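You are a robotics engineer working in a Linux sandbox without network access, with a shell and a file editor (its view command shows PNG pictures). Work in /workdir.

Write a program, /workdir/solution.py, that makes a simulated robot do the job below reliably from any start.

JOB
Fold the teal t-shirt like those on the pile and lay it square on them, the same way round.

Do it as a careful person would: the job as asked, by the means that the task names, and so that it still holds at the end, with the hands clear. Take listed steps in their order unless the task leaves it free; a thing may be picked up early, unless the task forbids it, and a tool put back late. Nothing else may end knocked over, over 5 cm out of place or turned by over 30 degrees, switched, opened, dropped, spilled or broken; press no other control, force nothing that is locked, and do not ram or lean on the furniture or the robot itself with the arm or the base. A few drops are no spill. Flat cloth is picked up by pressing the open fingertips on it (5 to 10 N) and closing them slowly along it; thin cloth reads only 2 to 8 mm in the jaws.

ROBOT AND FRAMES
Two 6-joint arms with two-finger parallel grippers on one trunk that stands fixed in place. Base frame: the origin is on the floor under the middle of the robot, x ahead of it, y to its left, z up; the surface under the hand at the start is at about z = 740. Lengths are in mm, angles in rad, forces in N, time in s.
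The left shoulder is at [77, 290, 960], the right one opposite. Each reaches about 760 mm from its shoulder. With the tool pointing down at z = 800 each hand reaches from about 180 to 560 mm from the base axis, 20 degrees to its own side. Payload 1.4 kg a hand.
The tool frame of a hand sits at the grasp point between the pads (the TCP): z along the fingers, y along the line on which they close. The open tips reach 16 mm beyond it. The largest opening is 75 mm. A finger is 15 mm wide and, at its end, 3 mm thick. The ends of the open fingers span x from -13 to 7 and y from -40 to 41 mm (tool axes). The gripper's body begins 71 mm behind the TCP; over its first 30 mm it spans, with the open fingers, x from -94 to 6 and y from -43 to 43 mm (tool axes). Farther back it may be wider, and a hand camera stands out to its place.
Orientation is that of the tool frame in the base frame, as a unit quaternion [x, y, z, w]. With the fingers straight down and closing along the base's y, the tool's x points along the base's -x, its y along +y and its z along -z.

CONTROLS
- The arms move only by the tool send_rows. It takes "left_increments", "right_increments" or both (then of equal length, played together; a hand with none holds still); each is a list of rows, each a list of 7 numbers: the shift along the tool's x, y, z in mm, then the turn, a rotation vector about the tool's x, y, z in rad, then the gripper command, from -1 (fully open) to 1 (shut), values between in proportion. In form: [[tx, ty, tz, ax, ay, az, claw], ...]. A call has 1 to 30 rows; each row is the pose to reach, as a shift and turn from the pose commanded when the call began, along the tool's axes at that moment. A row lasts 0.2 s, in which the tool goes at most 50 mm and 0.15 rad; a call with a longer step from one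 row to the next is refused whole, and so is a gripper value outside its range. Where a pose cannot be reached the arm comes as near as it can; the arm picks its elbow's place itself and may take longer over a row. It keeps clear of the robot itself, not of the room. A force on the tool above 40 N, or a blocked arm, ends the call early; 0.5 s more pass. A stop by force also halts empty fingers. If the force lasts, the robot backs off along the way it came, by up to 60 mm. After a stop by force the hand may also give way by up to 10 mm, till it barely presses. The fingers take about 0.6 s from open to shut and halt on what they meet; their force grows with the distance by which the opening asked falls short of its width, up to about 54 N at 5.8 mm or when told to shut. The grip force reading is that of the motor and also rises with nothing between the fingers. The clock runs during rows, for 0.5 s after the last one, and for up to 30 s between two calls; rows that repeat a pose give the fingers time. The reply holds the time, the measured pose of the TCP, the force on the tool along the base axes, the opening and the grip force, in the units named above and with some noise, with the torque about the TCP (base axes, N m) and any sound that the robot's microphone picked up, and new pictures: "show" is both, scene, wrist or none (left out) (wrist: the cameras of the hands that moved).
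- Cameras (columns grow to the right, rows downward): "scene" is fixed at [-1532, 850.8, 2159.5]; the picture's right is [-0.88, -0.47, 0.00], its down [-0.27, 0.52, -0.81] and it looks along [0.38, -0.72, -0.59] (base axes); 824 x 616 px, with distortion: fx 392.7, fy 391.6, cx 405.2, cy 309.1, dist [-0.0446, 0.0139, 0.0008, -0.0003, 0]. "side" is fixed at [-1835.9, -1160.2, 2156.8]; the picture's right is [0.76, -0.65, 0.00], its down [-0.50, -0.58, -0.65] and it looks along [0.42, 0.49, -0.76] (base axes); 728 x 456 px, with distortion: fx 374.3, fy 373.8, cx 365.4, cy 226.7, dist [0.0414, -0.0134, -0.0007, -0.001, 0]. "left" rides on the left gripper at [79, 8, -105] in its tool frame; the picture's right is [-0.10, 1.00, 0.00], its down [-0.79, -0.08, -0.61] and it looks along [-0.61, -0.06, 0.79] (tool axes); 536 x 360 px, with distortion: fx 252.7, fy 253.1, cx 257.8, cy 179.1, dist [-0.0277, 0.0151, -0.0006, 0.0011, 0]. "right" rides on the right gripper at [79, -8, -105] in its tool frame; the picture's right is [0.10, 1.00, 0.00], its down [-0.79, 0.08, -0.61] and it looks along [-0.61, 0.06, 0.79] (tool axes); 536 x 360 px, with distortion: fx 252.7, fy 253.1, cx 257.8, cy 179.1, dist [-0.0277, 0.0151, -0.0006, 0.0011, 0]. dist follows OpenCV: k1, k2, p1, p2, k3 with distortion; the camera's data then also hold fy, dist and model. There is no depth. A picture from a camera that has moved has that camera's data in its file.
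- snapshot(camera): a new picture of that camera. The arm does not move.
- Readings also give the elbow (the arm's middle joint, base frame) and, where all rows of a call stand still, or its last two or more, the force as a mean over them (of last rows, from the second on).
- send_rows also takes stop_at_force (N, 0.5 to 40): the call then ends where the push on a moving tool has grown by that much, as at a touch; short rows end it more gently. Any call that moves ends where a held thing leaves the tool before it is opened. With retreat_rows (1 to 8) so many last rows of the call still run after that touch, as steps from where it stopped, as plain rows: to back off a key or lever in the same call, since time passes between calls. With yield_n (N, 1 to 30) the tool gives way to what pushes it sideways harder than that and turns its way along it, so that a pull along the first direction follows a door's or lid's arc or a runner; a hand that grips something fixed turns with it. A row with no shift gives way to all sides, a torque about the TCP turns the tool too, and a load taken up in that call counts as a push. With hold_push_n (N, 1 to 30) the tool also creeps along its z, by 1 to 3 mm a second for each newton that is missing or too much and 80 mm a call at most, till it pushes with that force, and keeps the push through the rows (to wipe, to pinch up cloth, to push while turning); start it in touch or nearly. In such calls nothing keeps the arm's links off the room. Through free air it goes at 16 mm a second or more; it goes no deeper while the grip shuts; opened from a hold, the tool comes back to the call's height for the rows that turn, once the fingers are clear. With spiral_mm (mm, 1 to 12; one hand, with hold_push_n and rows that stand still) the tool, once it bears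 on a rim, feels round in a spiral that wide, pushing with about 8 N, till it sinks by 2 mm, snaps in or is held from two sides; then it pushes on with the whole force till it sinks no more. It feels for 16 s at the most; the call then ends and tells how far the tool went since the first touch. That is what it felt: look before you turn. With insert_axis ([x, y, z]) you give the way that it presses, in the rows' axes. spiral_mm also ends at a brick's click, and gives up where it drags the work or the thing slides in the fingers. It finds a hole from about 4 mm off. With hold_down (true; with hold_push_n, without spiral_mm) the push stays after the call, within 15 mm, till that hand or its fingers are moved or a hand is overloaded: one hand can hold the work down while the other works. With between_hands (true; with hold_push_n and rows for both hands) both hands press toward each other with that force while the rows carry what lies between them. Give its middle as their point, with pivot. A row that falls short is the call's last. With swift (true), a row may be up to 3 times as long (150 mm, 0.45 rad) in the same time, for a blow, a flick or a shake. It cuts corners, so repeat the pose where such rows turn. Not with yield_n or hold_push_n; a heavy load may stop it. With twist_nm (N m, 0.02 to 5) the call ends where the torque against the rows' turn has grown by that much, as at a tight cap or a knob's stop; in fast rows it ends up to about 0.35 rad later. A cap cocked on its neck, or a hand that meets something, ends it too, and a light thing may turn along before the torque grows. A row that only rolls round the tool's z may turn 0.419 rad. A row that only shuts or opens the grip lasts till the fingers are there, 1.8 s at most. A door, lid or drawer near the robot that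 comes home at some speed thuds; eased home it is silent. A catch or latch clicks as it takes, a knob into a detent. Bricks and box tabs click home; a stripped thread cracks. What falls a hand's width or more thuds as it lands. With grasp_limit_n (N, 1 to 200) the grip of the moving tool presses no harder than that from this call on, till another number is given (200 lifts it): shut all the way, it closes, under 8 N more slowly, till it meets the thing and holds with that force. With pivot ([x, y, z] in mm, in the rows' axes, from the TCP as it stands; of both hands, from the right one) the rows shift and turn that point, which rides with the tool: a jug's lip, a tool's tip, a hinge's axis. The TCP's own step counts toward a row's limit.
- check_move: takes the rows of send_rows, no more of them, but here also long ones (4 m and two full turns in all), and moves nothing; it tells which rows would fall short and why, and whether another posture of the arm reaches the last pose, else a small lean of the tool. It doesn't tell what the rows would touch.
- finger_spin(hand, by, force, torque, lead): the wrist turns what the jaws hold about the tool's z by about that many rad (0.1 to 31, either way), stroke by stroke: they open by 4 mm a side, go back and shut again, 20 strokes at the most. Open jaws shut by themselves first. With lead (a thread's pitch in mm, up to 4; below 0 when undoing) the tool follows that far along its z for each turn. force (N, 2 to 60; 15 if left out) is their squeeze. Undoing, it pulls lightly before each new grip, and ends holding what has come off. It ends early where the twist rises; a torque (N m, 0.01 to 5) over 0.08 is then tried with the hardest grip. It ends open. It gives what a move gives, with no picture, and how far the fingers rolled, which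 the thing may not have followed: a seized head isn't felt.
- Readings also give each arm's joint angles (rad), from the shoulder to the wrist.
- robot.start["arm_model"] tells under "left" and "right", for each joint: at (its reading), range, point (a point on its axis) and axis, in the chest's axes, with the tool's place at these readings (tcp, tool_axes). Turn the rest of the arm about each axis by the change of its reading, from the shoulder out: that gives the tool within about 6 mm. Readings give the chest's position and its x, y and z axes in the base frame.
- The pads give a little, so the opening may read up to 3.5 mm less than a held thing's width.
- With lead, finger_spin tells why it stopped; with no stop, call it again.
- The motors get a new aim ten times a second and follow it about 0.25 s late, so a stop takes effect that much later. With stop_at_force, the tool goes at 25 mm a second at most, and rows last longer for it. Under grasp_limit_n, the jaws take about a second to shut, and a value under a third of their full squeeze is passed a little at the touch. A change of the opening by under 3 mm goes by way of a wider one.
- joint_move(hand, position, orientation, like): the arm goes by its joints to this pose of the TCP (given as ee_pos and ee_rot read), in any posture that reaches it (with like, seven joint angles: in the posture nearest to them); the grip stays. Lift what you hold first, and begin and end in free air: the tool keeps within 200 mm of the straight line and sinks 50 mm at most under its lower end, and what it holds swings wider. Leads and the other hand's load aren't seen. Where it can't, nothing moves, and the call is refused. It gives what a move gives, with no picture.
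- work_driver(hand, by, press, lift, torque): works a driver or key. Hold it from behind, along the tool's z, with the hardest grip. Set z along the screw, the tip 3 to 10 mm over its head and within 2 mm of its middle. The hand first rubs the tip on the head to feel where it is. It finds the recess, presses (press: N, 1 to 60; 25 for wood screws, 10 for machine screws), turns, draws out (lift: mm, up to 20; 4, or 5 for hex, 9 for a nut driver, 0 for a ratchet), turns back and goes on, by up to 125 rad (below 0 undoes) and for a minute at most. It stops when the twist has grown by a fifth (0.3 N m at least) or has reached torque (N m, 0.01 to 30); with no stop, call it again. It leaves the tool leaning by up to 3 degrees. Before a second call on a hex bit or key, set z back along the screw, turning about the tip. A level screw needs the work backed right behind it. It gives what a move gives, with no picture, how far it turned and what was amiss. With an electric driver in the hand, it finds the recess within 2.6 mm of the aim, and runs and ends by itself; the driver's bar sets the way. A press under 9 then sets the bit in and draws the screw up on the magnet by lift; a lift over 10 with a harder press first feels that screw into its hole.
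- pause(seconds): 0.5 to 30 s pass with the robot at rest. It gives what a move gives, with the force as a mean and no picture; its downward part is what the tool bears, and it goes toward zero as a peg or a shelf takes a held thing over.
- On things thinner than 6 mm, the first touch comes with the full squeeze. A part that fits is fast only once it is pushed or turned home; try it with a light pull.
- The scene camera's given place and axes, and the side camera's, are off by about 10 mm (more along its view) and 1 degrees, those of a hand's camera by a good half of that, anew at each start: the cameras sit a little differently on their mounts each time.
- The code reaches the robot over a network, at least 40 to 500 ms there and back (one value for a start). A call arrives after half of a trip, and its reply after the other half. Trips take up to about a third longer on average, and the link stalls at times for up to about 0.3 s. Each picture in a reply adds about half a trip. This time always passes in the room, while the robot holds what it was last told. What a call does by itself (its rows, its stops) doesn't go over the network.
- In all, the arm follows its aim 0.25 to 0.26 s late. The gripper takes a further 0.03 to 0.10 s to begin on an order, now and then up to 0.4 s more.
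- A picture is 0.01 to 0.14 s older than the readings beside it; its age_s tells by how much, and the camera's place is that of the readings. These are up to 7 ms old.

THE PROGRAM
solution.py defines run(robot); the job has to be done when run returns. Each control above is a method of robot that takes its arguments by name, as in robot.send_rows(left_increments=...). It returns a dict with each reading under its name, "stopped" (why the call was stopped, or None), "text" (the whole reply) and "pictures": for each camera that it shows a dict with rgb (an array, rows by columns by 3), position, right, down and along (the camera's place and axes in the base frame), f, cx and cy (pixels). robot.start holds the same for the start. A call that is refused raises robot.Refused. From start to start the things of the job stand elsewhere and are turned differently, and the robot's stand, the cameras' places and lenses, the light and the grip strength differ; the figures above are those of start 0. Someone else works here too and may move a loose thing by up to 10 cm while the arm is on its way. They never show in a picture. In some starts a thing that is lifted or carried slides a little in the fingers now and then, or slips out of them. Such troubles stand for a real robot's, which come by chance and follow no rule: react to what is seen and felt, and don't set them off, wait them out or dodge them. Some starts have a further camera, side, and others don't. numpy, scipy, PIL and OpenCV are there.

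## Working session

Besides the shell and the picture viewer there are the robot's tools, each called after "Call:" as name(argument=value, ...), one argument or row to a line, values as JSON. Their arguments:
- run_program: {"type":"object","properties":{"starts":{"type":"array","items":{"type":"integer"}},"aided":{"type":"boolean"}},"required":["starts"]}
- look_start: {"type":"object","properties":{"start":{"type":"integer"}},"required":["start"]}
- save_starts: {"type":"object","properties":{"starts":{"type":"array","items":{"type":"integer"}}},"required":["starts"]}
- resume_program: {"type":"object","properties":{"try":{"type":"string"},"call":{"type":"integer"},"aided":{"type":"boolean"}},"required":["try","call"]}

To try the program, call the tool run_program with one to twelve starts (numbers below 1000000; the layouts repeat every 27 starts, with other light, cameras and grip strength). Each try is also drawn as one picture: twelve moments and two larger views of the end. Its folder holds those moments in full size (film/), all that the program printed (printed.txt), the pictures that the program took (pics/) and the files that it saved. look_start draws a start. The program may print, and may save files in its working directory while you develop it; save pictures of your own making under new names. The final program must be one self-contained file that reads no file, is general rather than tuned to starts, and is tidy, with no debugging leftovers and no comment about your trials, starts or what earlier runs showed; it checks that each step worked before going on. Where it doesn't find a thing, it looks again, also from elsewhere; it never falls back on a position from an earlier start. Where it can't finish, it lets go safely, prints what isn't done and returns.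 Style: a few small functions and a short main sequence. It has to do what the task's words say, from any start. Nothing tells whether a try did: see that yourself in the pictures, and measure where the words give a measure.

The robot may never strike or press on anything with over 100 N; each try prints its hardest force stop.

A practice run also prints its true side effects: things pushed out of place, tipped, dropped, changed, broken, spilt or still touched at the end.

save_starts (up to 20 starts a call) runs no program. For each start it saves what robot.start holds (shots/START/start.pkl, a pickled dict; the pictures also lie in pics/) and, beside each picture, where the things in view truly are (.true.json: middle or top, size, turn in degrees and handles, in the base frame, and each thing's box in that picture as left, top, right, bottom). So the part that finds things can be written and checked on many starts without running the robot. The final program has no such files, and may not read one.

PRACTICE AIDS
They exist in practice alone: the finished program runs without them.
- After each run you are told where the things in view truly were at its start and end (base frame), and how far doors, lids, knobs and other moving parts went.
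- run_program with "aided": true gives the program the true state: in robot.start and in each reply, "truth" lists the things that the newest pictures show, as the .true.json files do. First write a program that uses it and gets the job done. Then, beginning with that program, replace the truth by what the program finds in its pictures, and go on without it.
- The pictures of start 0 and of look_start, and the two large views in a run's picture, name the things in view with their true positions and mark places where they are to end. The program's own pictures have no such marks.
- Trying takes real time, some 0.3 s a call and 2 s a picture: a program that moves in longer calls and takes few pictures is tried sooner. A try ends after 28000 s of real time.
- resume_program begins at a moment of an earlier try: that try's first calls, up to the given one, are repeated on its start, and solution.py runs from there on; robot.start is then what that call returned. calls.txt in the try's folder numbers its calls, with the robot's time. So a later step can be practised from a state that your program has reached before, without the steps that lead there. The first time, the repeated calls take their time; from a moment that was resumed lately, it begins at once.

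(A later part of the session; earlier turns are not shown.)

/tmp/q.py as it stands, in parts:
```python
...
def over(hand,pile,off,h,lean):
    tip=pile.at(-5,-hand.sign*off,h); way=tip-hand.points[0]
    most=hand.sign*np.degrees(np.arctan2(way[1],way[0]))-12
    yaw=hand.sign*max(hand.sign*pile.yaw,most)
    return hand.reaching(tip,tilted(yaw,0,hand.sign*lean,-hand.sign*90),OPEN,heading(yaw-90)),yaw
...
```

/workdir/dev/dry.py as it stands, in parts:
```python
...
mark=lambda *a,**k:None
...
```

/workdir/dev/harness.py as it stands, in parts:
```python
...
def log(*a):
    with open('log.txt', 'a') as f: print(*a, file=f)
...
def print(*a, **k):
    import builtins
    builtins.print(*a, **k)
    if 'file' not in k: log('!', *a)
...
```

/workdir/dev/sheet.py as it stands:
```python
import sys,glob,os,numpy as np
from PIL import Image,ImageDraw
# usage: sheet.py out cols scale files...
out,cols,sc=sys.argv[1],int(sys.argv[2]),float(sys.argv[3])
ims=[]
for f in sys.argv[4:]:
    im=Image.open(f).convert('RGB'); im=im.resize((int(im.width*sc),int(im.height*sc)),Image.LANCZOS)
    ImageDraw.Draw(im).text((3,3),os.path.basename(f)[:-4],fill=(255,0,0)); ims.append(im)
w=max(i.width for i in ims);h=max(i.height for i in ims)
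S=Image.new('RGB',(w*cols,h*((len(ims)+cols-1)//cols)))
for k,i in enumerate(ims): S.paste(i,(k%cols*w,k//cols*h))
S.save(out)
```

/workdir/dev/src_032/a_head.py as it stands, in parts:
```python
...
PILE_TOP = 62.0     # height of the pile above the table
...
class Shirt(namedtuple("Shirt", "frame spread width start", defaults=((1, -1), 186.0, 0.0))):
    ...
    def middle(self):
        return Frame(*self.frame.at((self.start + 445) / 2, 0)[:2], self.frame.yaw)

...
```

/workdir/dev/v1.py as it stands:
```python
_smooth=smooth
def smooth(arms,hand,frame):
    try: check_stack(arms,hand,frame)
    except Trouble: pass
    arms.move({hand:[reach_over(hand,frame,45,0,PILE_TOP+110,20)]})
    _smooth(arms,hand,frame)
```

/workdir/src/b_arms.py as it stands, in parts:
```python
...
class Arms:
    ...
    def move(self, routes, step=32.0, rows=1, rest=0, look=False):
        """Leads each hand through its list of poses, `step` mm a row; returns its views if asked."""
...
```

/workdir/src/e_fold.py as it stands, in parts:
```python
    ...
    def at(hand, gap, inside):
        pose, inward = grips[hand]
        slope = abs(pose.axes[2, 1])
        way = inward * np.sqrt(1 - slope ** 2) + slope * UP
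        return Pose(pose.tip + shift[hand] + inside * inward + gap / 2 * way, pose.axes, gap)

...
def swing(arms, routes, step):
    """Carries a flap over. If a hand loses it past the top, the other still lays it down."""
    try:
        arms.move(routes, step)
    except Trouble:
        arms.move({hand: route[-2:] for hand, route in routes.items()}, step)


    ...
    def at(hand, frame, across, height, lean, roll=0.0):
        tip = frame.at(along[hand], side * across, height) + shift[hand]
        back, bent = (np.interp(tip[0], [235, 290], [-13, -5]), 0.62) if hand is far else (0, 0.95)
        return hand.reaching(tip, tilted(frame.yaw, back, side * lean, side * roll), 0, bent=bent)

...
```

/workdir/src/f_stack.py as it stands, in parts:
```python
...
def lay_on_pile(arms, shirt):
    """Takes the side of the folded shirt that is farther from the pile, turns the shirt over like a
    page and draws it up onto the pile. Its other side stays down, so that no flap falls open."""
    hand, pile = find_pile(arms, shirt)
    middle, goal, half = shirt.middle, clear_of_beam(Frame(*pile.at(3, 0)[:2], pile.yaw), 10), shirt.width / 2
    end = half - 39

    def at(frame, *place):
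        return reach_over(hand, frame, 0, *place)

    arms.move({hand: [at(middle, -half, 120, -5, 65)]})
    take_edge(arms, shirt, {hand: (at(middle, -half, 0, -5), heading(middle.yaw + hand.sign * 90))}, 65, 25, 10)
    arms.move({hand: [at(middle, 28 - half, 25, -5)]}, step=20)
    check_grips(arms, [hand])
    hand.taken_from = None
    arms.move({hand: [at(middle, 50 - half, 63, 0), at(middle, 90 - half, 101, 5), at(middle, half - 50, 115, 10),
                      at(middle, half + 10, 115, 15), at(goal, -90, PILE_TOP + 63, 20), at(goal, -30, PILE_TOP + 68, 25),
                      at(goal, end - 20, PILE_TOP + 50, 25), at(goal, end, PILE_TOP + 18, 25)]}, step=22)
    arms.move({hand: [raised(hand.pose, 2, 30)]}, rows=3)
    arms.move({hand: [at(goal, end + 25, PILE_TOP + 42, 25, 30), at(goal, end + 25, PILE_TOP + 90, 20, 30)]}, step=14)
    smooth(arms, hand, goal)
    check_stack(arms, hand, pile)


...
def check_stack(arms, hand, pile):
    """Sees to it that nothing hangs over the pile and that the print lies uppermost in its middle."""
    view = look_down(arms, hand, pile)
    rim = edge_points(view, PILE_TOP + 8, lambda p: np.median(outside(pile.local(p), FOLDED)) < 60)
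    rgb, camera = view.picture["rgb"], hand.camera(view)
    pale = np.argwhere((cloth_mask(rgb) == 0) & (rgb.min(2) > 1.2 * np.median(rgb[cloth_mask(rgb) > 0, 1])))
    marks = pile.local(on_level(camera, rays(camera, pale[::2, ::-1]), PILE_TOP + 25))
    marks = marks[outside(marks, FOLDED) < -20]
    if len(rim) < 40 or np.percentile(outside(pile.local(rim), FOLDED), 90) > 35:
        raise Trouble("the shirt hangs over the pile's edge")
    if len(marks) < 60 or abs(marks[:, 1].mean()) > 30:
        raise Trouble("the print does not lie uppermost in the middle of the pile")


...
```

```bash
cd /workdir; python3 - <<'EOF'
def sub(path, old, new):
    s=open(path).read(); assert s.count(old)==1,(path,old,s.count(old)); open(path,'w').write(s.replace(old,new))
f='src/f_stack.py'
sub(f,'''    arms.move({hand: [at(middle, 50 - half, 63, 0), at(middle, 90 - half, 101, 5), at(middle, half - 50, 115, 10),
                      at(middle, half + 10, 115, 15), at(goal, -90, PILE_TOP + 63, 20), at(goal, -30, PILE_TOP + 68, 25),
                      at(goal, end - 20, PILE_TOP + 50, 25), at(goal, end, PILE_TOP + 18, 25)]}, step=22)
''','''    over = [at(middle, 50 - half, 63, 0), at(middle, 90 - half, 101, 5),
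            at(middle, half - 50, 115, 10), at(middle, half + 10, 115, 15)]
    onto = [at(goal, -90, PILE_TOP + 63, 20), at(goal, -30, PILE_TOP + 68, 25),
            at(goal, end - 20, PILE_TOP + 50, 25), at(goal, end, PILE_TOP + 18, 25)]
    swing(arms, {hand: over + onto}, 22)
''')
sub(f,'''FOLDED)) < 60)''','''FOLDED)) < 250)''')
sub(f,'"the shirt hangs over the pile\'s edge"','"the shirt does not lie within the pile\'s edges"')
sub(f,'Sees to it that nothing hangs over the pile and that the print lies uppermost in its middle.','Sees to it that no cloth lies beside the pile and that the print is uppermost in its middle.')
sub('src/e_fold.py','"""Carries a flap over. If a hand loses it past the top, the other still lays it down."""','"""Carries cloth over. If that is cut short, what is still held is laid down all the same."""')
EOF
cat >> dev/v1.py <<'EOF'
_bring=bring_to_pile
def bring_to_pile(arms, shirt):
    if not os.path.exists('mark_pack.pkl'): mark(arms,'pack',shirt=[tuple(shirt.frame),*shirt[1:]])
    return _bring(arms,shirt)
EOF
K="[0,3,13,19,23]" python3 dev/dry.py dev/v1.py 2>&1 | cut -c100-330; dev/mk.sh dev/u0.py dev/v1.py
```

```text
307,-84)+5/110 [205.  70.  -6.] [ 408. -393.   18.]  
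545,-31)+4/343 [256.  86.   6.] [ 467. -346.  -14.]  
(534,-140)+5/2113 [194.  24.   9.] [ 363. -415.  -32.]  
64,1)+5/1119 [216.  52.  19.] [ 292. -314.  -13.]  
09,10)+5/1123 [208.  84.  12.] [ 279. -313.   -3.]  
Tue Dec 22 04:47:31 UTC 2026
```

Call:
run_program(
  starts=[28,31,32,46,50,40,30,51,53,47,48,43],
  aided=true,
)

```text
start 28: the program ran to its end; ended at 229 s after 83 calls; force stops 0; side effects: none; picture: runs/033_start28/film.png
truly, at the start (base frame, mm): teal t-shirt middle [486.0, 44.0, 742.0]; folded teal t-shirt middle [388.0, -379.0, 792.0], turned -70.0 degrees; folded teal t-shirt middle [399.0, -379.0, 771.0], turned -69.0 degrees; folded teal t-shirt middle [392.0, -374.0, 750.0], turned -71.0 degrees
truly, at the end (base frame, mm): teal t-shirt middle [390.0, -382.0, 813.0]; folded teal t-shirt middle [392.0, -389.0, 792.0], turned -69.0 degrees; folded teal t-shirt middle [399.0, -379.0, 771.0], turned -69.0 degrees; folded teal t-shirt middle [392.0, -374.0, 750.0], turned -71.0 degrees

start 31: the program ran to its end; ended at 227 s after 89 calls; force stops 0; side effects: none; picture: runs/033_start31/film.png
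truly, at the start (base frame, mm): teal t-shirt middle [428.0, 34.0, 742.0]; folded teal t-shirt middle [352.0, -377.0, 792.0], turned -86.0 degrees; folded teal t-shirt middle [365.0, -374.0, 771.0], turned -85.0 degrees; folded teal t-shirt middle [359.0, -371.0, 750.0], turned -88.0 degrees
truly, at the end (base frame, mm): teal t-shirt middle [346.0, -379.0, 814.0]; folded teal t-shirt middle [354.0, -388.0, 792.0], turned -83.0 degrees; folded teal t-shirt middle [365.0, -374.0, 771.0], turned -85.0 degrees; folded teal t-shirt middle [359.0, -371.0, 750.0], turned -88.0 degrees

start 32: the program ran to its end; ended at 249 s after 91 calls; force stops 0; side effects: none; picture: runs/033_start32/film.png
truly, at the start (base frame, mm): teal t-shirt middle [447.0, 59.0, 742.0]; folded teal t-shirt middle [376.0, -410.0, 792.0], turned -116.0 degrees; folded teal t-shirt middle [383.0, -413.0, 771.0], turned -115.0 degrees; folded teal t-shirt middle [379.0, -404.0, 750.0], turned -117.0 degrees
truly, at the end (base frame, mm): teal t-shirt middle [374.0, -404.0, 813.0]; folded teal t-shirt middle [380.0, -409.0, 792.0], turned -119.0 degrees; folded teal t-shirt middle [389.0, -394.0, 771.0], turned -126.0 degrees; folded teal t-shirt middle [375.0, -409.0, 750.0], turned -114.0 degrees

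start 46: the program ran to its end; ended at 222 s after 82 calls; force stops 0; side effects: none; picture: runs/033_start46/film.png
truly, at the start (base frame, mm): teal t-shirt middle [438.0, 126.0, 742.0]; folded teal t-shirt middle [294.0, -314.0, 792.0], turned -103.0 degrees; folded teal t-shirt middle [303.0, -325.0, 771.0], turned -102.0 degrees; folded teal t-shirt middle [298.0, -316.0, 750.0], turned -104.0 degrees
truly, at the end (base frame, mm): teal t-shirt middle [287.0, -311.0, 814.0]; folded teal t-shirt middle [294.0, -320.0, 792.0], turned -103.0 degrees; folded teal t-shirt middle [303.0, -325.0, 771.0], turned -102.0 degrees; folded teal t-shirt middle [298.0, -316.0, 750.0], turned -104.0 degrees

start 50: the program ran to its end; ended at 225 s after 81 calls; force stops 0; side effects: none; picture: runs/033_start50/film.png
truly, at the start (base frame, mm): teal t-shirt middle [437.0, 130.0, 742.0]; folded teal t-shirt middle [281.0, -312.0, 792.0], turned -93.0 degrees; folded teal t-shirt middle [292.0, -317.0, 771.0], turned -92.0 degrees; folded teal t-shirt middle [286.0, -313.0, 750.0], turned -95.0 degrees
truly, at the end (base frame, mm): teal t-shirt middle [287.0, -314.0, 814.0]; folded teal t-shirt middle [282.0, -321.0, 792.0], turned -94.0 degrees; folded teal t-shirt middle [292.0, -317.0, 771.0], turned -92.0 degrees; folded teal t-shirt middle [286.0, -313.0, 750.0], turned -95.0 degrees

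start 40: the program ran to its end; ended at 274 s after 94 calls; force stops 0; side effects: none; picture: runs/033_start40/film.png
truly, at the start (base frame, mm): teal t-shirt middle [424.0, 61.0, 742.0]; folded teal t-shirt middle [365.0, -415.0, 792.0], turned -122.0 degrees; folded teal t-shirt middle [370.0, -418.0, 771.0], turned -121.0 degrees; folded teal t-shirt middle [367.0, -410.0, 750.0], turned -124.0 degrees
truly, at the end (base frame, mm): teal t-shirt middle [360.0, -417.0, 814.0]; folded teal t-shirt middle [357.0, -429.0, 792.0], turned -123.0 degrees; folded teal t-shirt middle [370.0, -418.0, 771.0], turned -121.0 degrees; folded teal t-shirt middle [367.0, -411.0, 750.0], turned -124.0 degrees

start 30: the program ran to its end; ended at 215 s after 82 calls; force stops 0; side effects: none; picture: runs/033_start30/film.png
truly, at the start (base frame, mm): teal t-shirt middle [488.0, 111.0, 742.0]; folded teal t-shirt middle [469.0, -346.0, 792.0], turned -104.0 degrees; folded teal t-shirt middle [478.0, -356.0, 771.0], turned -103.0 degrees; folded teal t-shirt middle [473.0, -347.0, 750.0], turned -105.0 degrees
truly, at the end (base frame, mm): teal t-shirt middle [454.0, -336.0, 814.0]; folded teal t-shirt middle [468.0, -353.0, 792.0], turned -101.0 degrees; folded teal t-shirt middle [478.0, -356.0, 771.0], turned -102.0 degrees; folded teal t-shirt middle [473.0, -347.0, 750.0], turned -105.0 degrees

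start 51: the program ran to its end; ended at 242 s after 83 calls; force stops 0; side effects: none; picture: runs/033_start51/film.png
truly, at the start (base frame, mm): teal t-shirt middle [497.0, 159.0, 742.0]; folded teal t-shirt middle [452.0, -328.0, 792.0], turned -66.0 degrees; folded teal t-shirt middle [462.0, -330.0, 771.0], turned -65.0 degrees; folded teal t-shirt middle [455.0, -326.0, 750.0], turned -67.0 degrees
truly, at the end (base frame, mm): teal t-shirt middle [448.0, -320.0, 813.0]; folded teal t-shirt middle [459.0, -341.0, 792.0], turned -66.0 degrees; folded teal t-shirt middle [463.0, -331.0, 771.0], turned -65.0 degrees; folded teal t-shirt middle [455.0, -326.0, 750.0], turned -67.0 degrees

start 53: the program ran to its end; ended at 221 s after 80 calls; force stops 0; side effects: none; picture: runs/033_start53/film.png
truly, at the start (base frame, mm): teal t-shirt middle [492.0, 160.0, 742.0]; folded teal t-shirt middle [382.0, -325.0, 792.0], turned -91.0 degrees; folded teal t-shirt middle [393.0, -327.0, 771.0], turned -90.0 degrees; folded teal t-shirt middle [386.0, -324.0, 750.0], turned -93.0 degrees
truly, at the end (base frame, mm): teal t-shirt middle [371.0, -335.0, 814.0]; folded teal t-shirt middle [383.0, -335.0, 792.0], turned -89.0 degrees; folded teal t-shirt middle [394.0, -327.0, 771.0], turned -90.0 degrees; folded teal t-shirt middle [386.0, -324.0, 750.0], turned -93.0 degrees

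start 47: the program ran to its end; ended at 20 s after 9 calls; force stops 0; side effects: none; picture: runs/033_start47/film.png
truly, at the start (base frame, mm): teal t-shirt middle [485.0, 80.0, 742.0]; folded teal t-shirt middle [453.0, -431.0, 792.0], turned -68.0 degrees; folded teal t-shirt middle [463.0, -432.0, 771.0], turned -67.0 degrees
truly, at the end (base frame, mm): teal t-shirt middle [485.0, 80.0, 742.0]; folded teal t-shirt middle [453.0, -431.0, 792.0], turned -68.0 degrees; folded teal t-shirt middle [463.0, -432.0, 771.0], turned -67.0 degrees; folded teal t-shirt middle [456.0, -428.0, 750.0], turned -69.0 degrees
Not done: the shirt is not folded and not on the pile (the fingers do not show in the hand's camera).

start 48: the program ran to its end; ended at 211 s after 89 calls; force stops 0; side effects: none; picture: runs/033_start48/film.png
truly, at the start (base frame, mm): teal t-shirt middle [464.0, -8.0, 742.0]; folded teal t-shirt middle [451.0, -473.0, 792.0], turned -107.0 degrees; folded teal t-shirt middle [459.0, -481.0, 771.0], turned -106.0 degrees; folded teal t-shirt middle [454.0, -472.0, 750.0], turned -109.0 degrees
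truly, at the end (base frame, mm): teal t-shirt middle [514.0, -261.0, 753.0]; folded teal t-shirt middle [451.0, -473.0, 792.0], turned -107.0 degrees; folded teal t-shirt middle [459.0, -481.0, 771.0], turned -106.0 degrees; folded teal t-shirt middle [454.0, -472.0, 750.0], turned -109.0 degrees
Trying again: the shirt does not lie as expected.
Not done: the shirt is folded but does not lie square on the pile (the shirt does not lie as expected).

start 43: the program ran to its end; ended at 209 s after 81 calls; force stops 0; side effects: none; picture: runs/033_start43/film.png
truly, at the start (base frame, mm): teal t-shirt middle [496.0, 123.0, 742.0]; folded teal t-shirt middle [393.0, -320.0, 792.0], turned -102.0 degrees; folded teal t-shirt middle [402.0, -331.0, 771.0], turned -101.0 degrees; folded teal t-shirt middle [397.0, -322.0, 750.0], turned -104.0 degrees
truly, at the end (base frame, mm): teal t-shirt middle [379.0, -311.0, 812.0]; folded teal t-shirt middle [392.0, -330.0, 792.0], turned -100.0 degrees; folded teal t-shirt middle [402.0, -331.0, 771.0], turned -101.0 degrees
```

```bash
cd /workdir; python3 dev/ends.py runs/033_*; f=""; for k in 28 31 32 46 50 40 30 51 53 43; do f="$f $(ls runs/033_start$k/v*check_stack_r.png)"; done; python3 dev/sheet.py dev/s.png 4 0.85 $f; grep -H "<!\|^!" runs/033_*/log.txt | cut -c1-200
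```

```text
033_start28 pileyaw 20.0 w 194.2 ctr [ 1. -4.] 814.0 corners (-85,-106,15) (99,-103,9) (100,94,11) (-89,94,19) yaw 1/0 top 35.0
033_start28 pileyaw 20.0 w 194.2 ctr [ 1. -4.] 813.0 corners (-91,-104,20) (99,-103,9) (100,94,11) (-89,94,19) yaw 0/-1 top 35.0
033_start30 pileyaw -14.0 w 199.8 ctr [-17.   7.] 815.0 corners (-111,-93,30) (92,-68,20) (85,107,8) (-107,105,11) yaw 4/0 top 38.0
033_start30 pileyaw -14.0 w 199.8 ctr [-17.   6.] 814.0 corners (-113,-95,23) (93,-72,16) (85,107,9) (-107,105,12) yaw 4/0 top 33.0
033_start31 pileyaw 4.0 w 191.8 ctr [-6. -2.] 814.0 corners (-92,-101,18) (90,-108,8) (99,100,-2) (-102,89,9) yaw 1/0 top 45.0
033_start31 pileyaw 4.0 w 191.8 ctr [-6. -2.] 814.0 corners (-100,-100,19) (90,-108,8) (99,100,-2) (-103,88,9) yaw 1/-1 top 36.0
033_start32 pileyaw -26.0 w 195.6 ctr [-3.  9.] 815.0 corners (-81,-69,43) (75,-103,2) (107,97,4) (-83,106,-2) yaw -7/-5 top 68.0
033_start32 pileyaw -26.0 w 195.6 ctr [-4.  5.] 813.0 corners (-112,-76,25) (75,-104,0) (107,97,7) (-83,106,-2) yaw -6/-9 top 41.0
033_start40 pileyaw -32.0 w 200.2 ctr [-3. -2.] 815.0 corners (-103,-79,41) (65,-112,10) (111,89,14) (-76,97,15) yaw -7/-11 top 53.0
033_start40 pileyaw -32.0 w 200.2 ctr [-3. -4.] 814.0 corners (-110,-89,19) (90,-106,21) (110,88,16) (-78,96,6) yaw -4/-8 top 37.0
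033_start43 pileyaw -12.0 w 199.0 ctr [-15.   7.] 813.0 corners (-95,-76,42) (74,-105,1) (83,111,-5) (-111,96,-1) yaw -2/1 top 61.0
033_start43 pileyaw -12.0 w 199.0 ctr [-16.   6.] 812.0 corners (-110,-97,26) (74,-105,1) (82,110,-3) (-111,96,0) yaw 1/-1 top 31.0
033_start46 pileyaw -13.0 w 196.0 ctr [-7.  3.] 815.0 corners (-97,-86,27) (95,-81,32) (82,106,-12) (-95,98,3) yaw 2/2 top 49.0
033_start46 pileyaw -13.0 w 196.0 ctr [-7.  1.] 814.0 corners (-100,-90,14) (91,-95,16) (81,105,-11) (-96,98,4) yaw 0/1 top 41.0
033_start47 -
033_start48 -
033_start50 pileyaw -3.0 w 190.6 ctr [7. 1.] 814.0 corners (-90,-93,14) (96,-95,14) (107,101,2) (-83,98,15) yaw 0/-3 top 46.0
033_start50 pileyaw -3.0 w 190.6 ctr [ 6. -1.] 814.0 corners (-91,-93,9) (99,-104,22) (107,100,0) (-83,98,16) yaw -1/-2 top 37.0
033_start51 pileyaw 24.0 w 200.6 ctr [ 0. 11.] 814.0 corners (-79,-72,40) (88,-106,5) (105,108,12) (-92,101,-4) yaw -4/-1 top 65.0
033_start51 pileyaw 24.0 w 200.6 ctr [-0.  9.] 813.0 corners (-95,-87,35) (89,-107,3) (104,107,15) (-92,101,-5) yaw -2/-3 top 38.0
033_start53 pileyaw -1.0 w 190.5 ctr [-11.  -8.] 814.0 corners (-91,-95,41) (100,-90,22) (89,96,9) (-106,80,2) yaw 3/4 top 56.0
033_start53 pileyaw -1.0 w 190.5 ctr [-11. -10.] 814.0 corners (-106,-102,28) (98,-93,17) (83,98,6) (-106,80,3) yaw 4/2 top 35.0
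runs/033_start47/log.txt:<! survey the fingers do not show in the hand's camera
runs/033_start47/log.txt:! Not done: the shirt is not folded and not on the pile (the fingers do not show in the hand's camera).
runs/033_start48/log.txt:<! locate the shirt does not lie as expected
runs/033_start48/log.txt:<! bring_to_pile the shirt does not lie as expected
runs/033_start48/log.txt:! Trying again: the shirt does not lie as expected.
runs/033_start48/log.txt:<! locate the shirt does not lie as expected
runs/033_start48/log.txt:! Not done: the shirt is folded but does not lie square on the pile (the shirt does not lie as expected).
```

View /workdir/dev/s.png

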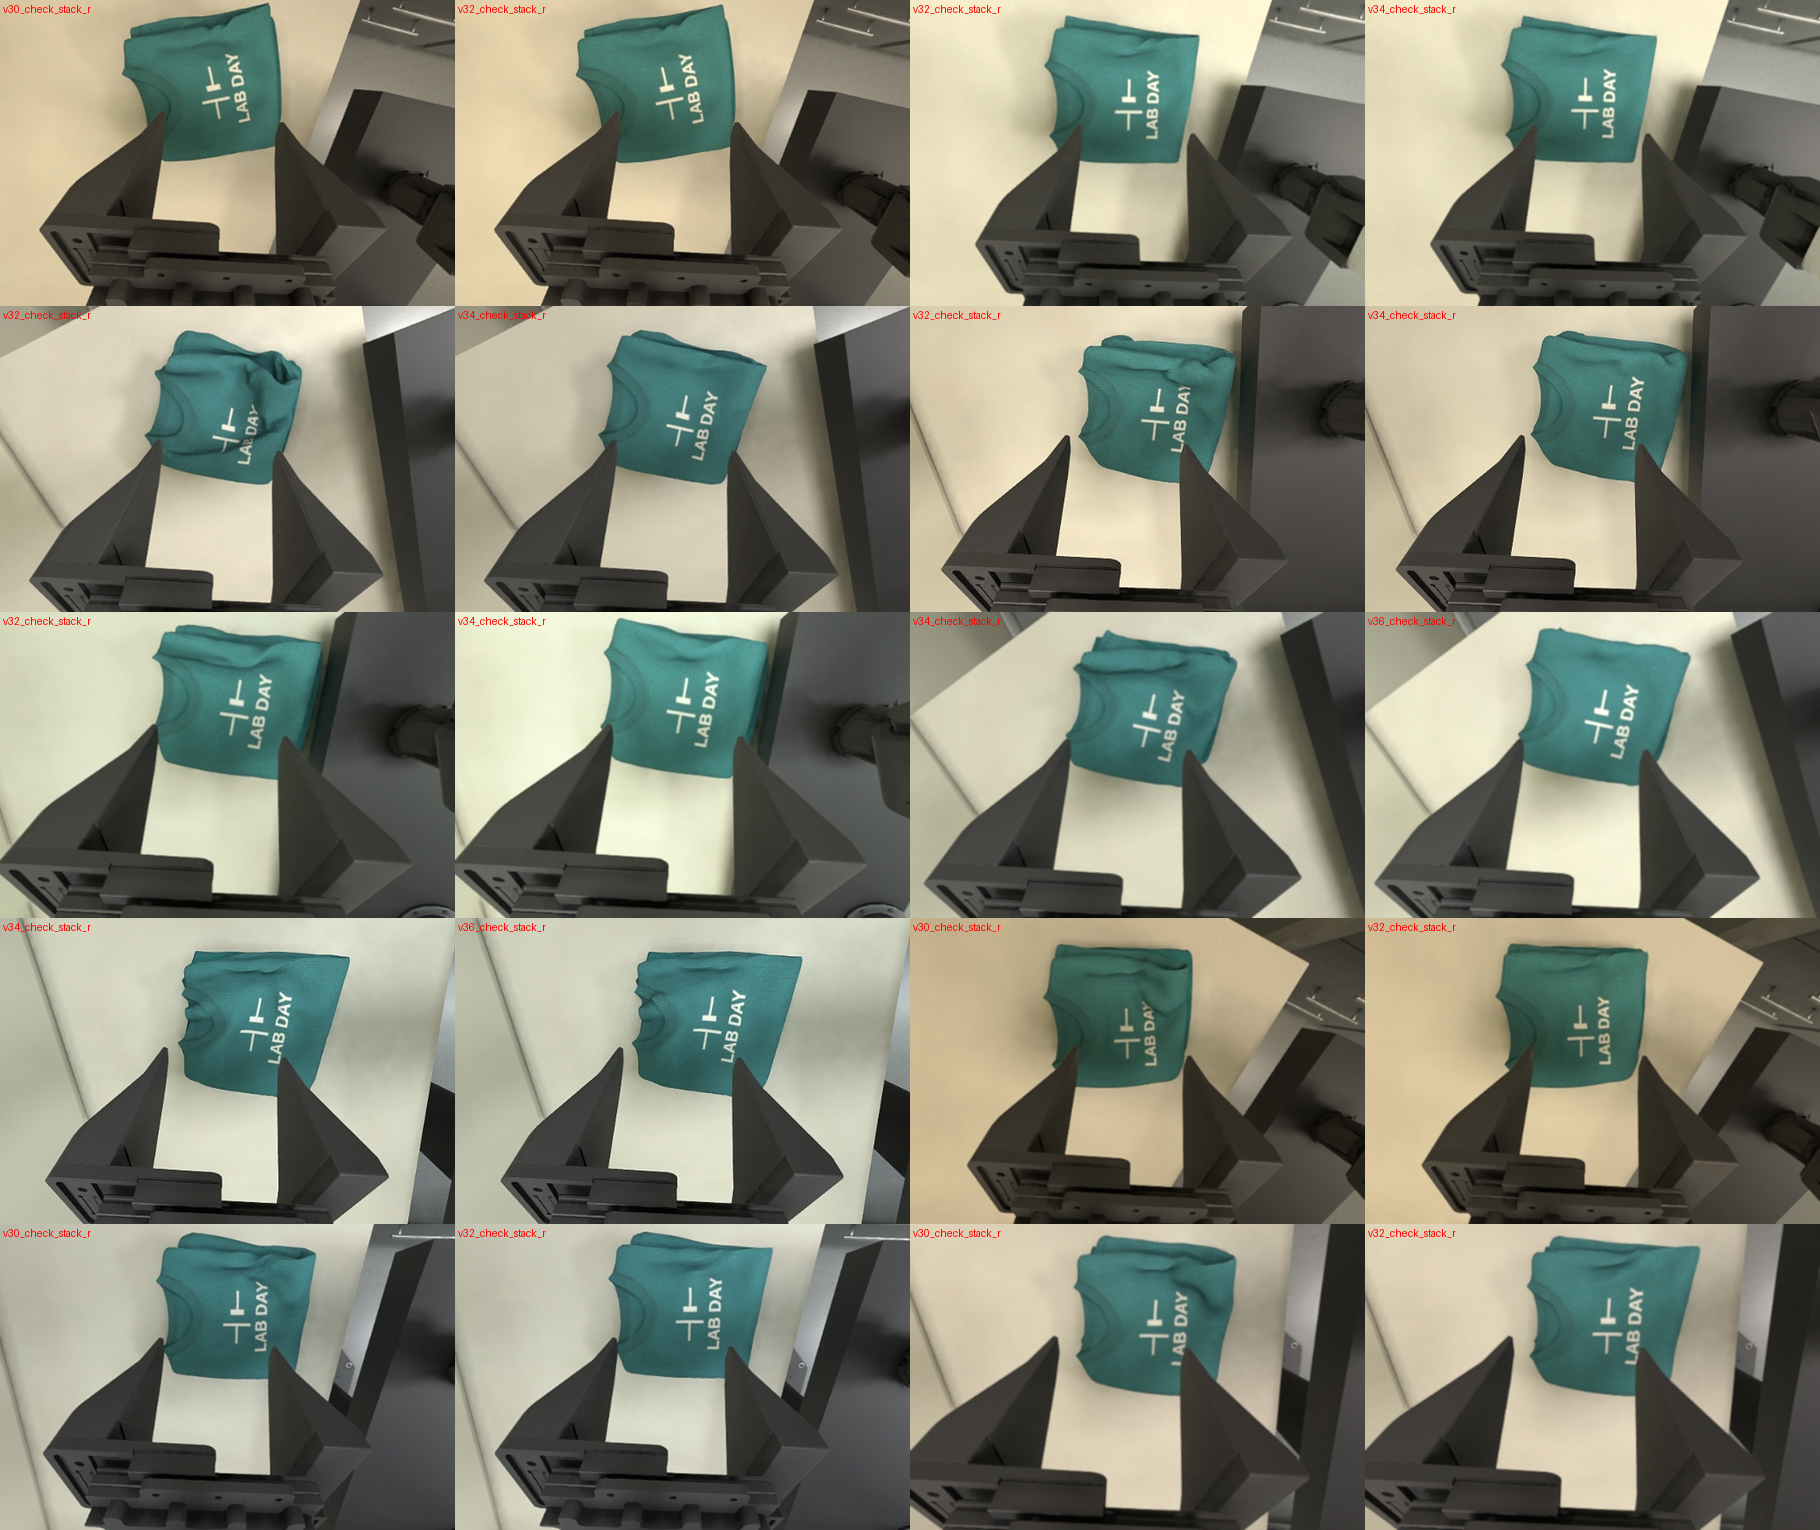

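```bash
cd /workdir; sed -n '/> bring_to_pile/,$p' runs/033_start48/log.txt | cut -c1-230 | head -60; python3 dev/sheet.py dev/s.png 4 0.85 runs/033_start47/v0[1-6]*.png $(ls runs/033_start48/v*.png | tail -16 | head -10)  $(ls runs/033_start32/v*.png | tail -12 | head -8)
```

```text
> bring_to_pile
> find_pile
[62] send_rows t=155.1 real 6 l:[379.6, 300.5, 935.6] F[2.3, 1.0, 0.0] w74.7 r:[367.8, -387.5, 1032.4] F[2.6, 0.9, -0.2] w75.1
       find_pile r aim [ 375. -385. 1010.] err [-3.7 -0.3 -2. ] l aim [380. 300. 920.] err [-2.2  1.9 -1.1]
[63] send_rows t=157.7 real 4 l:[379.3, 300.6, 935.7] F[2.1, 0.3, 0.5] w74.7 r:[442.4, -468.6, 1030.5] F[-3.1, 0.5, -0.6] w75.1
       find_pile r aim [ 448.5 -462.7 1010. ] err [-1.3 -0.  -3.9] l aim [380. 300. 920.] err [-2.2  1.9 -1.1]
< find_pile ['right', '[ 453.1 -468.4  -16.3]']
[64] send_rows t=163.2 real 4 l:[378.8, 300.8, 935.7] F[3.1, -0.9, 1.3] w74.7 r:[525.3, 27.7, 868.4] F[-1.9, -1.9, -0.8] w59.9
       slide l aim [380. 300. 920.] err [-2.4  2.5 -0.7] r aim [533.5  19.9 842. ] err [-1.8  2.2  0.5]
[65] send_rows t=164.5 real 3 r:[521.7, 24.7, 801.7] F[0.2, -0.1, 0.9] w59.9
       slide r aim [533.5  19.9 774. ] err [-5.6 -0.6  3.1]
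> press
[66] send_rows t=166.0 real 22 r:[525.2, 28.0, 783.3] F[0.6, -0.6, 2.0] w59.9
       press r aim [533.5  19.9 754. ] err [-1.3  2.2  4.5]
[67] send_rows t=167.4 real 31 r:[525.3, 28.6, 779.9] F[-0.8, 0.4, 1.9] w59.9
       press r aim [533.5  19.9 747. ] err [-1.9  3.3  6.9]
[68] send_rows t=168.7 real 27 r:[525.3, 28.6, 777.6] F[-1.8, -1.5, 4.1] w59.9
       press r aim [533.5  19.9 740. ] err [-1.9  3.3 11.9]
[69] send_rows t=169.8 real 26 r:[525.4, 29.0, 776.8] F[-2.8, -1.8, 5.7] w59.9
       press r aim [533.5  19.9 735.2] err [-1.8  3.3 15.8]
< press {'r': 16.8}
[70] send_rows t=174.8 real 113 r:[510.0, -254.2, 765.8] F[-3.1, 1.7, 3.9] w59.9
       slide r aim [ 500.1 -256.4  735.2] err [ 9.4 10.7 12.3]
[71] send_rows t=176.3 real 32 r:[504.0, -259.2, 832.8] F[0.1, 0.1, -0.9] w59.8
       slide r aim [ 500.1 -256.4  817. ] err [ 3.5  5.3 -2.4]
> locate
[72] send_rows t=180.5 real 7 l:[377.6, 301.5, 935.8] F[1.8, 0.0, -0.7] w74.7 r:[467.0, -222.1, 1015.0] F[3.2, 0.7, 1.0] w75.0
       locate r aim [ 473.3 -227.2  995.7] err [-2.1  0.8 -2.8] l aim [380. 300. 920.] err [-3.9  3.2 -0.6]
    fit locate ['[ 203.2 -178.6  -12.6  188.3  225.8]', 'miss[ 1.5  5.2 10.6]']
[73] send_rows t=182.3 real 3 l:[377.6, 301.5, 935.8] F[1.5, -0.1, 1.0] w74.7 r:[468.6, -245.2, 1017.2] F[0.4, 0.7, -0.9] w75.0
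       locate r aim [ 474.8 -246.4 1000.3] err [-2.4 -3.1 -5.3] l aim [380. 300. 920.] err [-4.2  3.2 -0.8]
    fit locate ['[ 204.2 -179.1  -12.8  188.   224.9]', 'miss[ 2.2 38.3 53.1]']
[74] send_rows t=184.0 real 3 l:[377.5, 301.5, 935.8] F[1.2, 0.5, -0.3] w74.7 r:[470.0, -245.6, 1022.6] F[-1.2, -0.8, -1.9] w75.0
       locate r aim [ 474.9 -247.6 1000.7] err [-0.8 -1.7 -0.5] l aim [380. 300. 920.] err [-4.2  3.2 -0.8]
    fit locate ['[ 203.9 -179.7  -12.9  186.9  225.3]', 'miss[ 2.2 38.  51.6]']
<! locate the shirt does not lie as expected
    truth {'centre': [514.0, -261.0, 753.0], 'corners': [[598.0, -370.0, 745.0], [642.0, -205.0, 746.0], [453.0, -149.0, 754.0], [409.0, -318.0, 752.0]], 'top_z': 784.0}
<! bring_to_pile the shirt does not lie as expected
! Trying again: the shirt does not lie as expected.
> let_go
[75] send_rows t=185.7 real 1 l:[377.6, 301.6, 935.9] F[2.7, -0.6, -0.5] w74.7 r:[470.1, -245.6, 1022.8] F[-0.7, 0.0, -0.6] w75.0
       let_go l aim [380. 300. 920.] err [-4.2  3.2 -0.8] r aim [ 474.9 -247.6 1000.7] err [-0.8 -1.7 -0.5]
[76] send_rows t=186.6 real 2 l:[377.5, 301.6, 935.9] F[1.5, 1.0, 0.0] w74.7 r:[470.2, -245.6, 1022.9] F[-0.9, -1.3, -0.6] w75.0
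       let_go l aim [380. 300. 920.] err [-4.2  3.2 -0.8] r aim [ 474.9 -247.6 1000.7] err [-0.5 -1.6 -0.1]
[77] send_rows t=189.9 real 2 r:[346.6, -193.8, 935.7] F[2.3, 0.7, 0.8] w75.0
       let_go r aim [ 350. -190.  920.] err [-5.4 -3.2 -1.8]
[78] send_rows t=191.4 real 1 l:[350.7, 188.2, 934.8] F[1.9, -1.5, 0.6] w74.7
       let_go l aim [350. 190. 920.] err [ 0.1  1.8 -2.1]
[79] joint_move t=192.4 real 1
[80] joint_move t=193.3 real 1
< let_go None
> locate
[81] send_rows t=197.8 real 7 l:[380.7, 298.7, 936.3] F[-1.9, -0.4, -1.4] w74.7 r:[462.0, -17.5, 997.6] F[-2.7, -2.4, -1.4] w75.0
       locate r aim [474.1 -23.9 970. ] err [-1.3 -0.6  1.4] l aim [380. 300. 920.] err [-1.   0.6 -0.1]
[82] send_rows t=199.5 real 6 l:[380.8, 298.8, 936.4] F[-3.5, -0.6, -1.5] w74.7 r:[463.6, -16.2, 996.6] F[-2.5, -4.1, -2.0] w75.0
       locate r aim [474.1 -22.7 970. ] err [ 0.4 -0.3 -0.1] l aim [380. 300. 920.] err [-1.   0.6 -0.4]
[83] send_rows t=201.1 real 5 l:[381.0, 298.9, 936.4] F[-2.7, -0.4, -1.2] w74.7 r:[463.6, -16.0, 996.7] F[-4.1, -3.1, -1.8] w75.0
       locate r aim [474.1 -22.7 970. ] err [ 0.4 -0.3 -0.1] l aim [380. 300. 920.] err [-0.7  0.6 -0.2]
<! locate the shirt does not lie as expected
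    truth {'centre': [514.0, -261.0, 753.0], 'corners': [[598.0, -370.0, 745.0], [642.0, -205.0, 746.0], [453.0, -149.0, 754.0], [409.0, -318.0, 752.0]], 'top_z': 784.0}
```

View /workdir/dev/s.png

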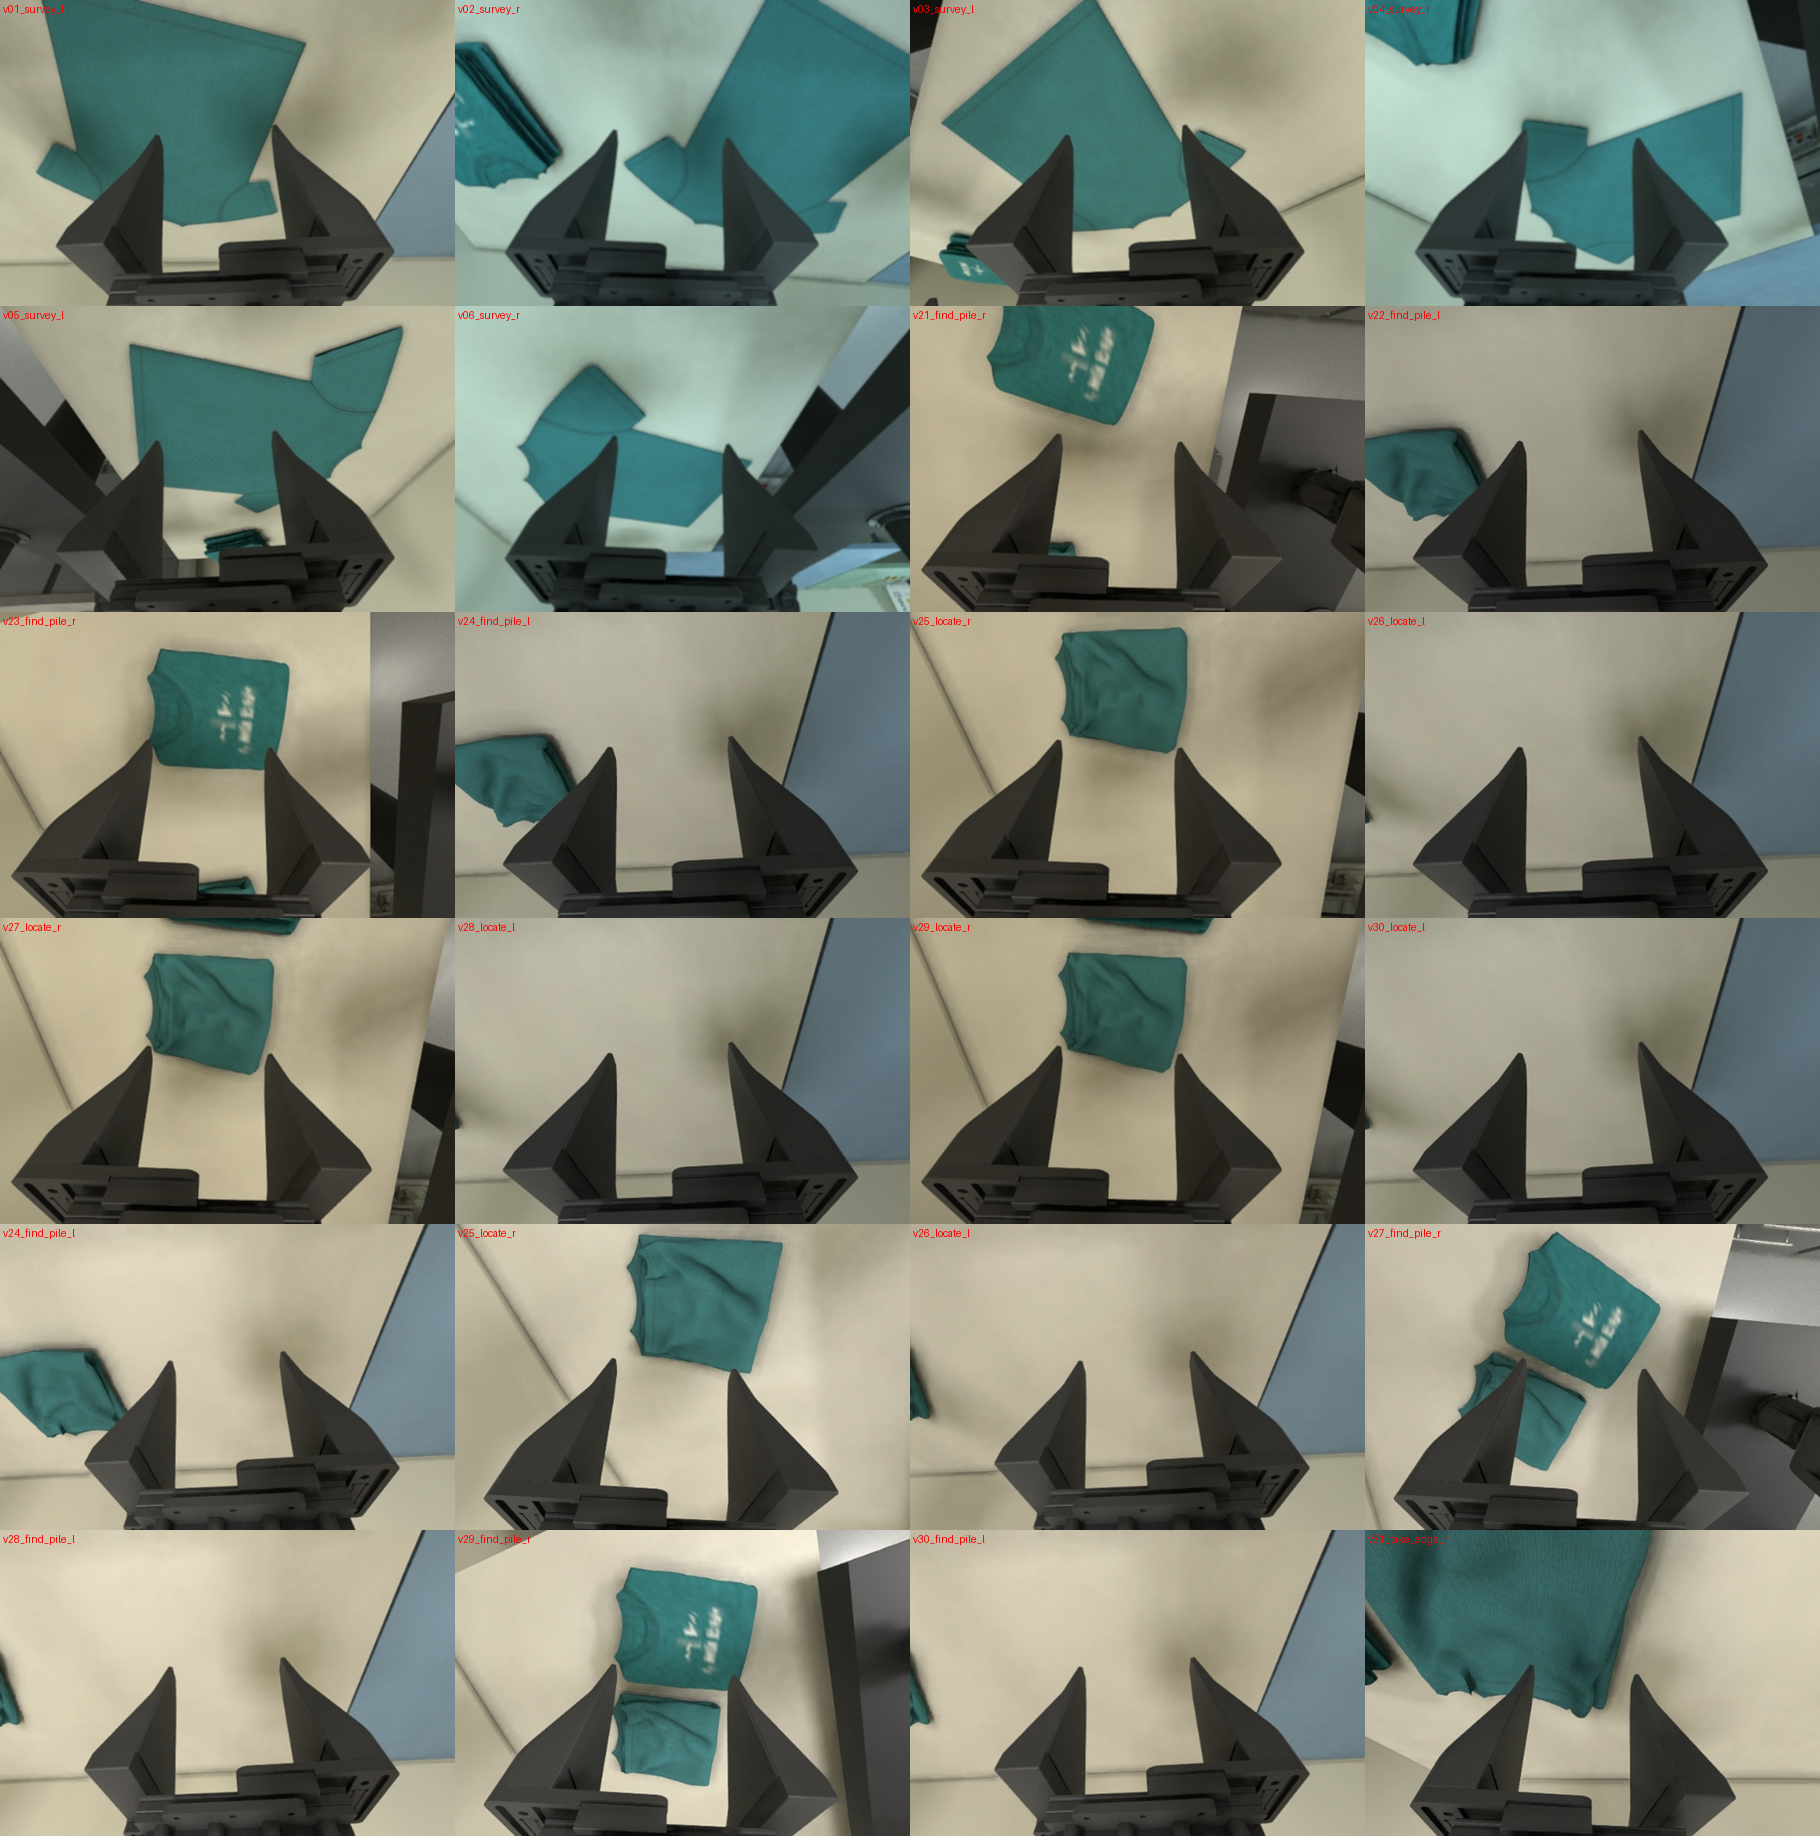

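```bash
cd /workdir; cat > dev/sl.py <<'EOF'
import re,sys,numpy as np
for r in sys.argv[1:]:
    L=open(r+'/log.txt').read()
    if '> bring_to_pile' not in L: continue
    i=L.index('> bring_to_pile'); pre=re.findall(r"truth (\{.*\})",L[:i])[-1]; B=L[i:L.index('> lay_on_pile')] if '> lay_on_pile' in L else L[i:]
    p=np.array(re.search(r"< find_pile \['right', '\[(.*?)\]",B).group(1).split(),float); a=np.radians(p[2]); A=np.array([[np.cos(a),np.sin(a)],[-np.sin(a),np.cos(a)]])
    T=[eval(pre)]+[eval(t) for t in re.findall(r"truth (\{.*\})",B)]
    print(r[5:],'yaw',p[2],'depth',re.findall(r"< press \{'r': ([\d.]+)",B),'F',re.findall(r"r:\[[^\]]*\] F\[[^\]]*, ([-\d.]+)\] w[\d.]+\n +slide r aim \[[^\]]* 7[34]\d",B),[ (A@(np.array(t['centre'][:2])-p[:2])).round().tolist() for t in T], re.findall(r"< locate \['\[.* ([-\d.]+) *\]'",B))
EOF
python3 dev/sl.py runs/032_* runs/033_*
```

```text
032_start10 yaw -22.6 depth ['18.6'] F ['5.8'] [[47.0, 409.0], [-5.0, 244.0]] ['-20.']
032_start11 yaw 2.2 depth ['14.4'] F [] [[181.0, 391.0], [-10.0, 242.0]] ['3.2']
032_start14 yaw -1.5 depth ['16.0'] F ['6.1'] [[149.0, 392.0], [-13.0, 241.0]] ['-0.2']
032_start17 yaw 25.7 depth ['10.1'] F ['4.6'] [[296.0, 266.0], [30.0, 216.0]] ['23.']
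032_start19 yaw -11.5 depth ['12.3'] F ['5.9'] [[176.0, 362.0], [-15.0, 249.0]] ['-9.8']
032_start2 yaw 7.1 depth ['16.6'] F ['7.3'] [[204.0, 437.0], [-3.0, 241.0]] ['9.3']
032_start4 yaw 5.2 depth ['17.5'] F ['6.6'] [[226.0, 342.0], [-4.0, 253.0]] ['9.']
032_start5 yaw -25.3 depth ['13.3'] F ['3.1'] [[-9.0, 419.0], [4.0, 219.0]] ['-23.3']
032_start6 yaw -20.1 depth ['15.3'] F ['4.1'] [[51.0, 436.0], [-6.0, 235.0]] ['-18.2']
032_start8 yaw -9.9 depth ['11.1'] F ['4.9'] [[153.0, 433.0], [-11.0, 235.0]] ['-8.3']
032_start9 yaw 1.1 depth ['7.6'] F ['3.1'] [[90.0, 321.0], [-22.0, 234.0]] ['0.6']
033_start28 yaw 21.9 depth ['17.1'] F ['7.7'] [[278.0, 285.0], [14.0, 234.0]] ['22.3']
033_start30 yaw -12.4 depth ['11.1'] F ['3.5'] [[-10.0, 333.0], [-5.0, 239.0]] ['-4.3']
033_start31 yaw 5.5 depth ['17.8'] F ['8.1'] [[231.0, 337.0], [-12.0, 250.0]] ['6.6']
033_start32 yaw -25.2 depth ['16.8'] F ['4.0'] [[-7.0, 417.0], [4.0, 219.0]] ['-23.3']
033_start40 yaw -32.0 depth ['18.9'] F ['5.4'] [[-62.0, 434.0], [6.0, 243.0]] ['-26.4']
033_start43 yaw -10.5 depth ['15.7'] F ['5.6'] [[84.0, 324.0], [-11.0, 243.0]] ['-8.6']
033_start46 yaw -10.7 depth ['14.4'] F ['5.5'] [[171.0, 350.0], [-22.0, 243.0]] ['-11.7']
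033_start48 yaw -16.3 depth ['16.8'] F ['3.9'] [[-48.0, 475.0], [0.0, 216.0], [0.0, 216.0]] []
033_start50 yaw -2.5 depth ['12.0'] F ['6.8'] [[241.0, 301.0], [3.0, 238.0]] ['-2.3']
033_start51 yaw 25.0 depth ['23.1'] F [] [[206.0, 234.0], [-13.0, 241.0]] ['22.7']
033_start53 yaw 0.4 depth ['14.3'] F ['5.0'] [[156.0, 318.0], [-25.0, 248.0]] ['0.2']
```

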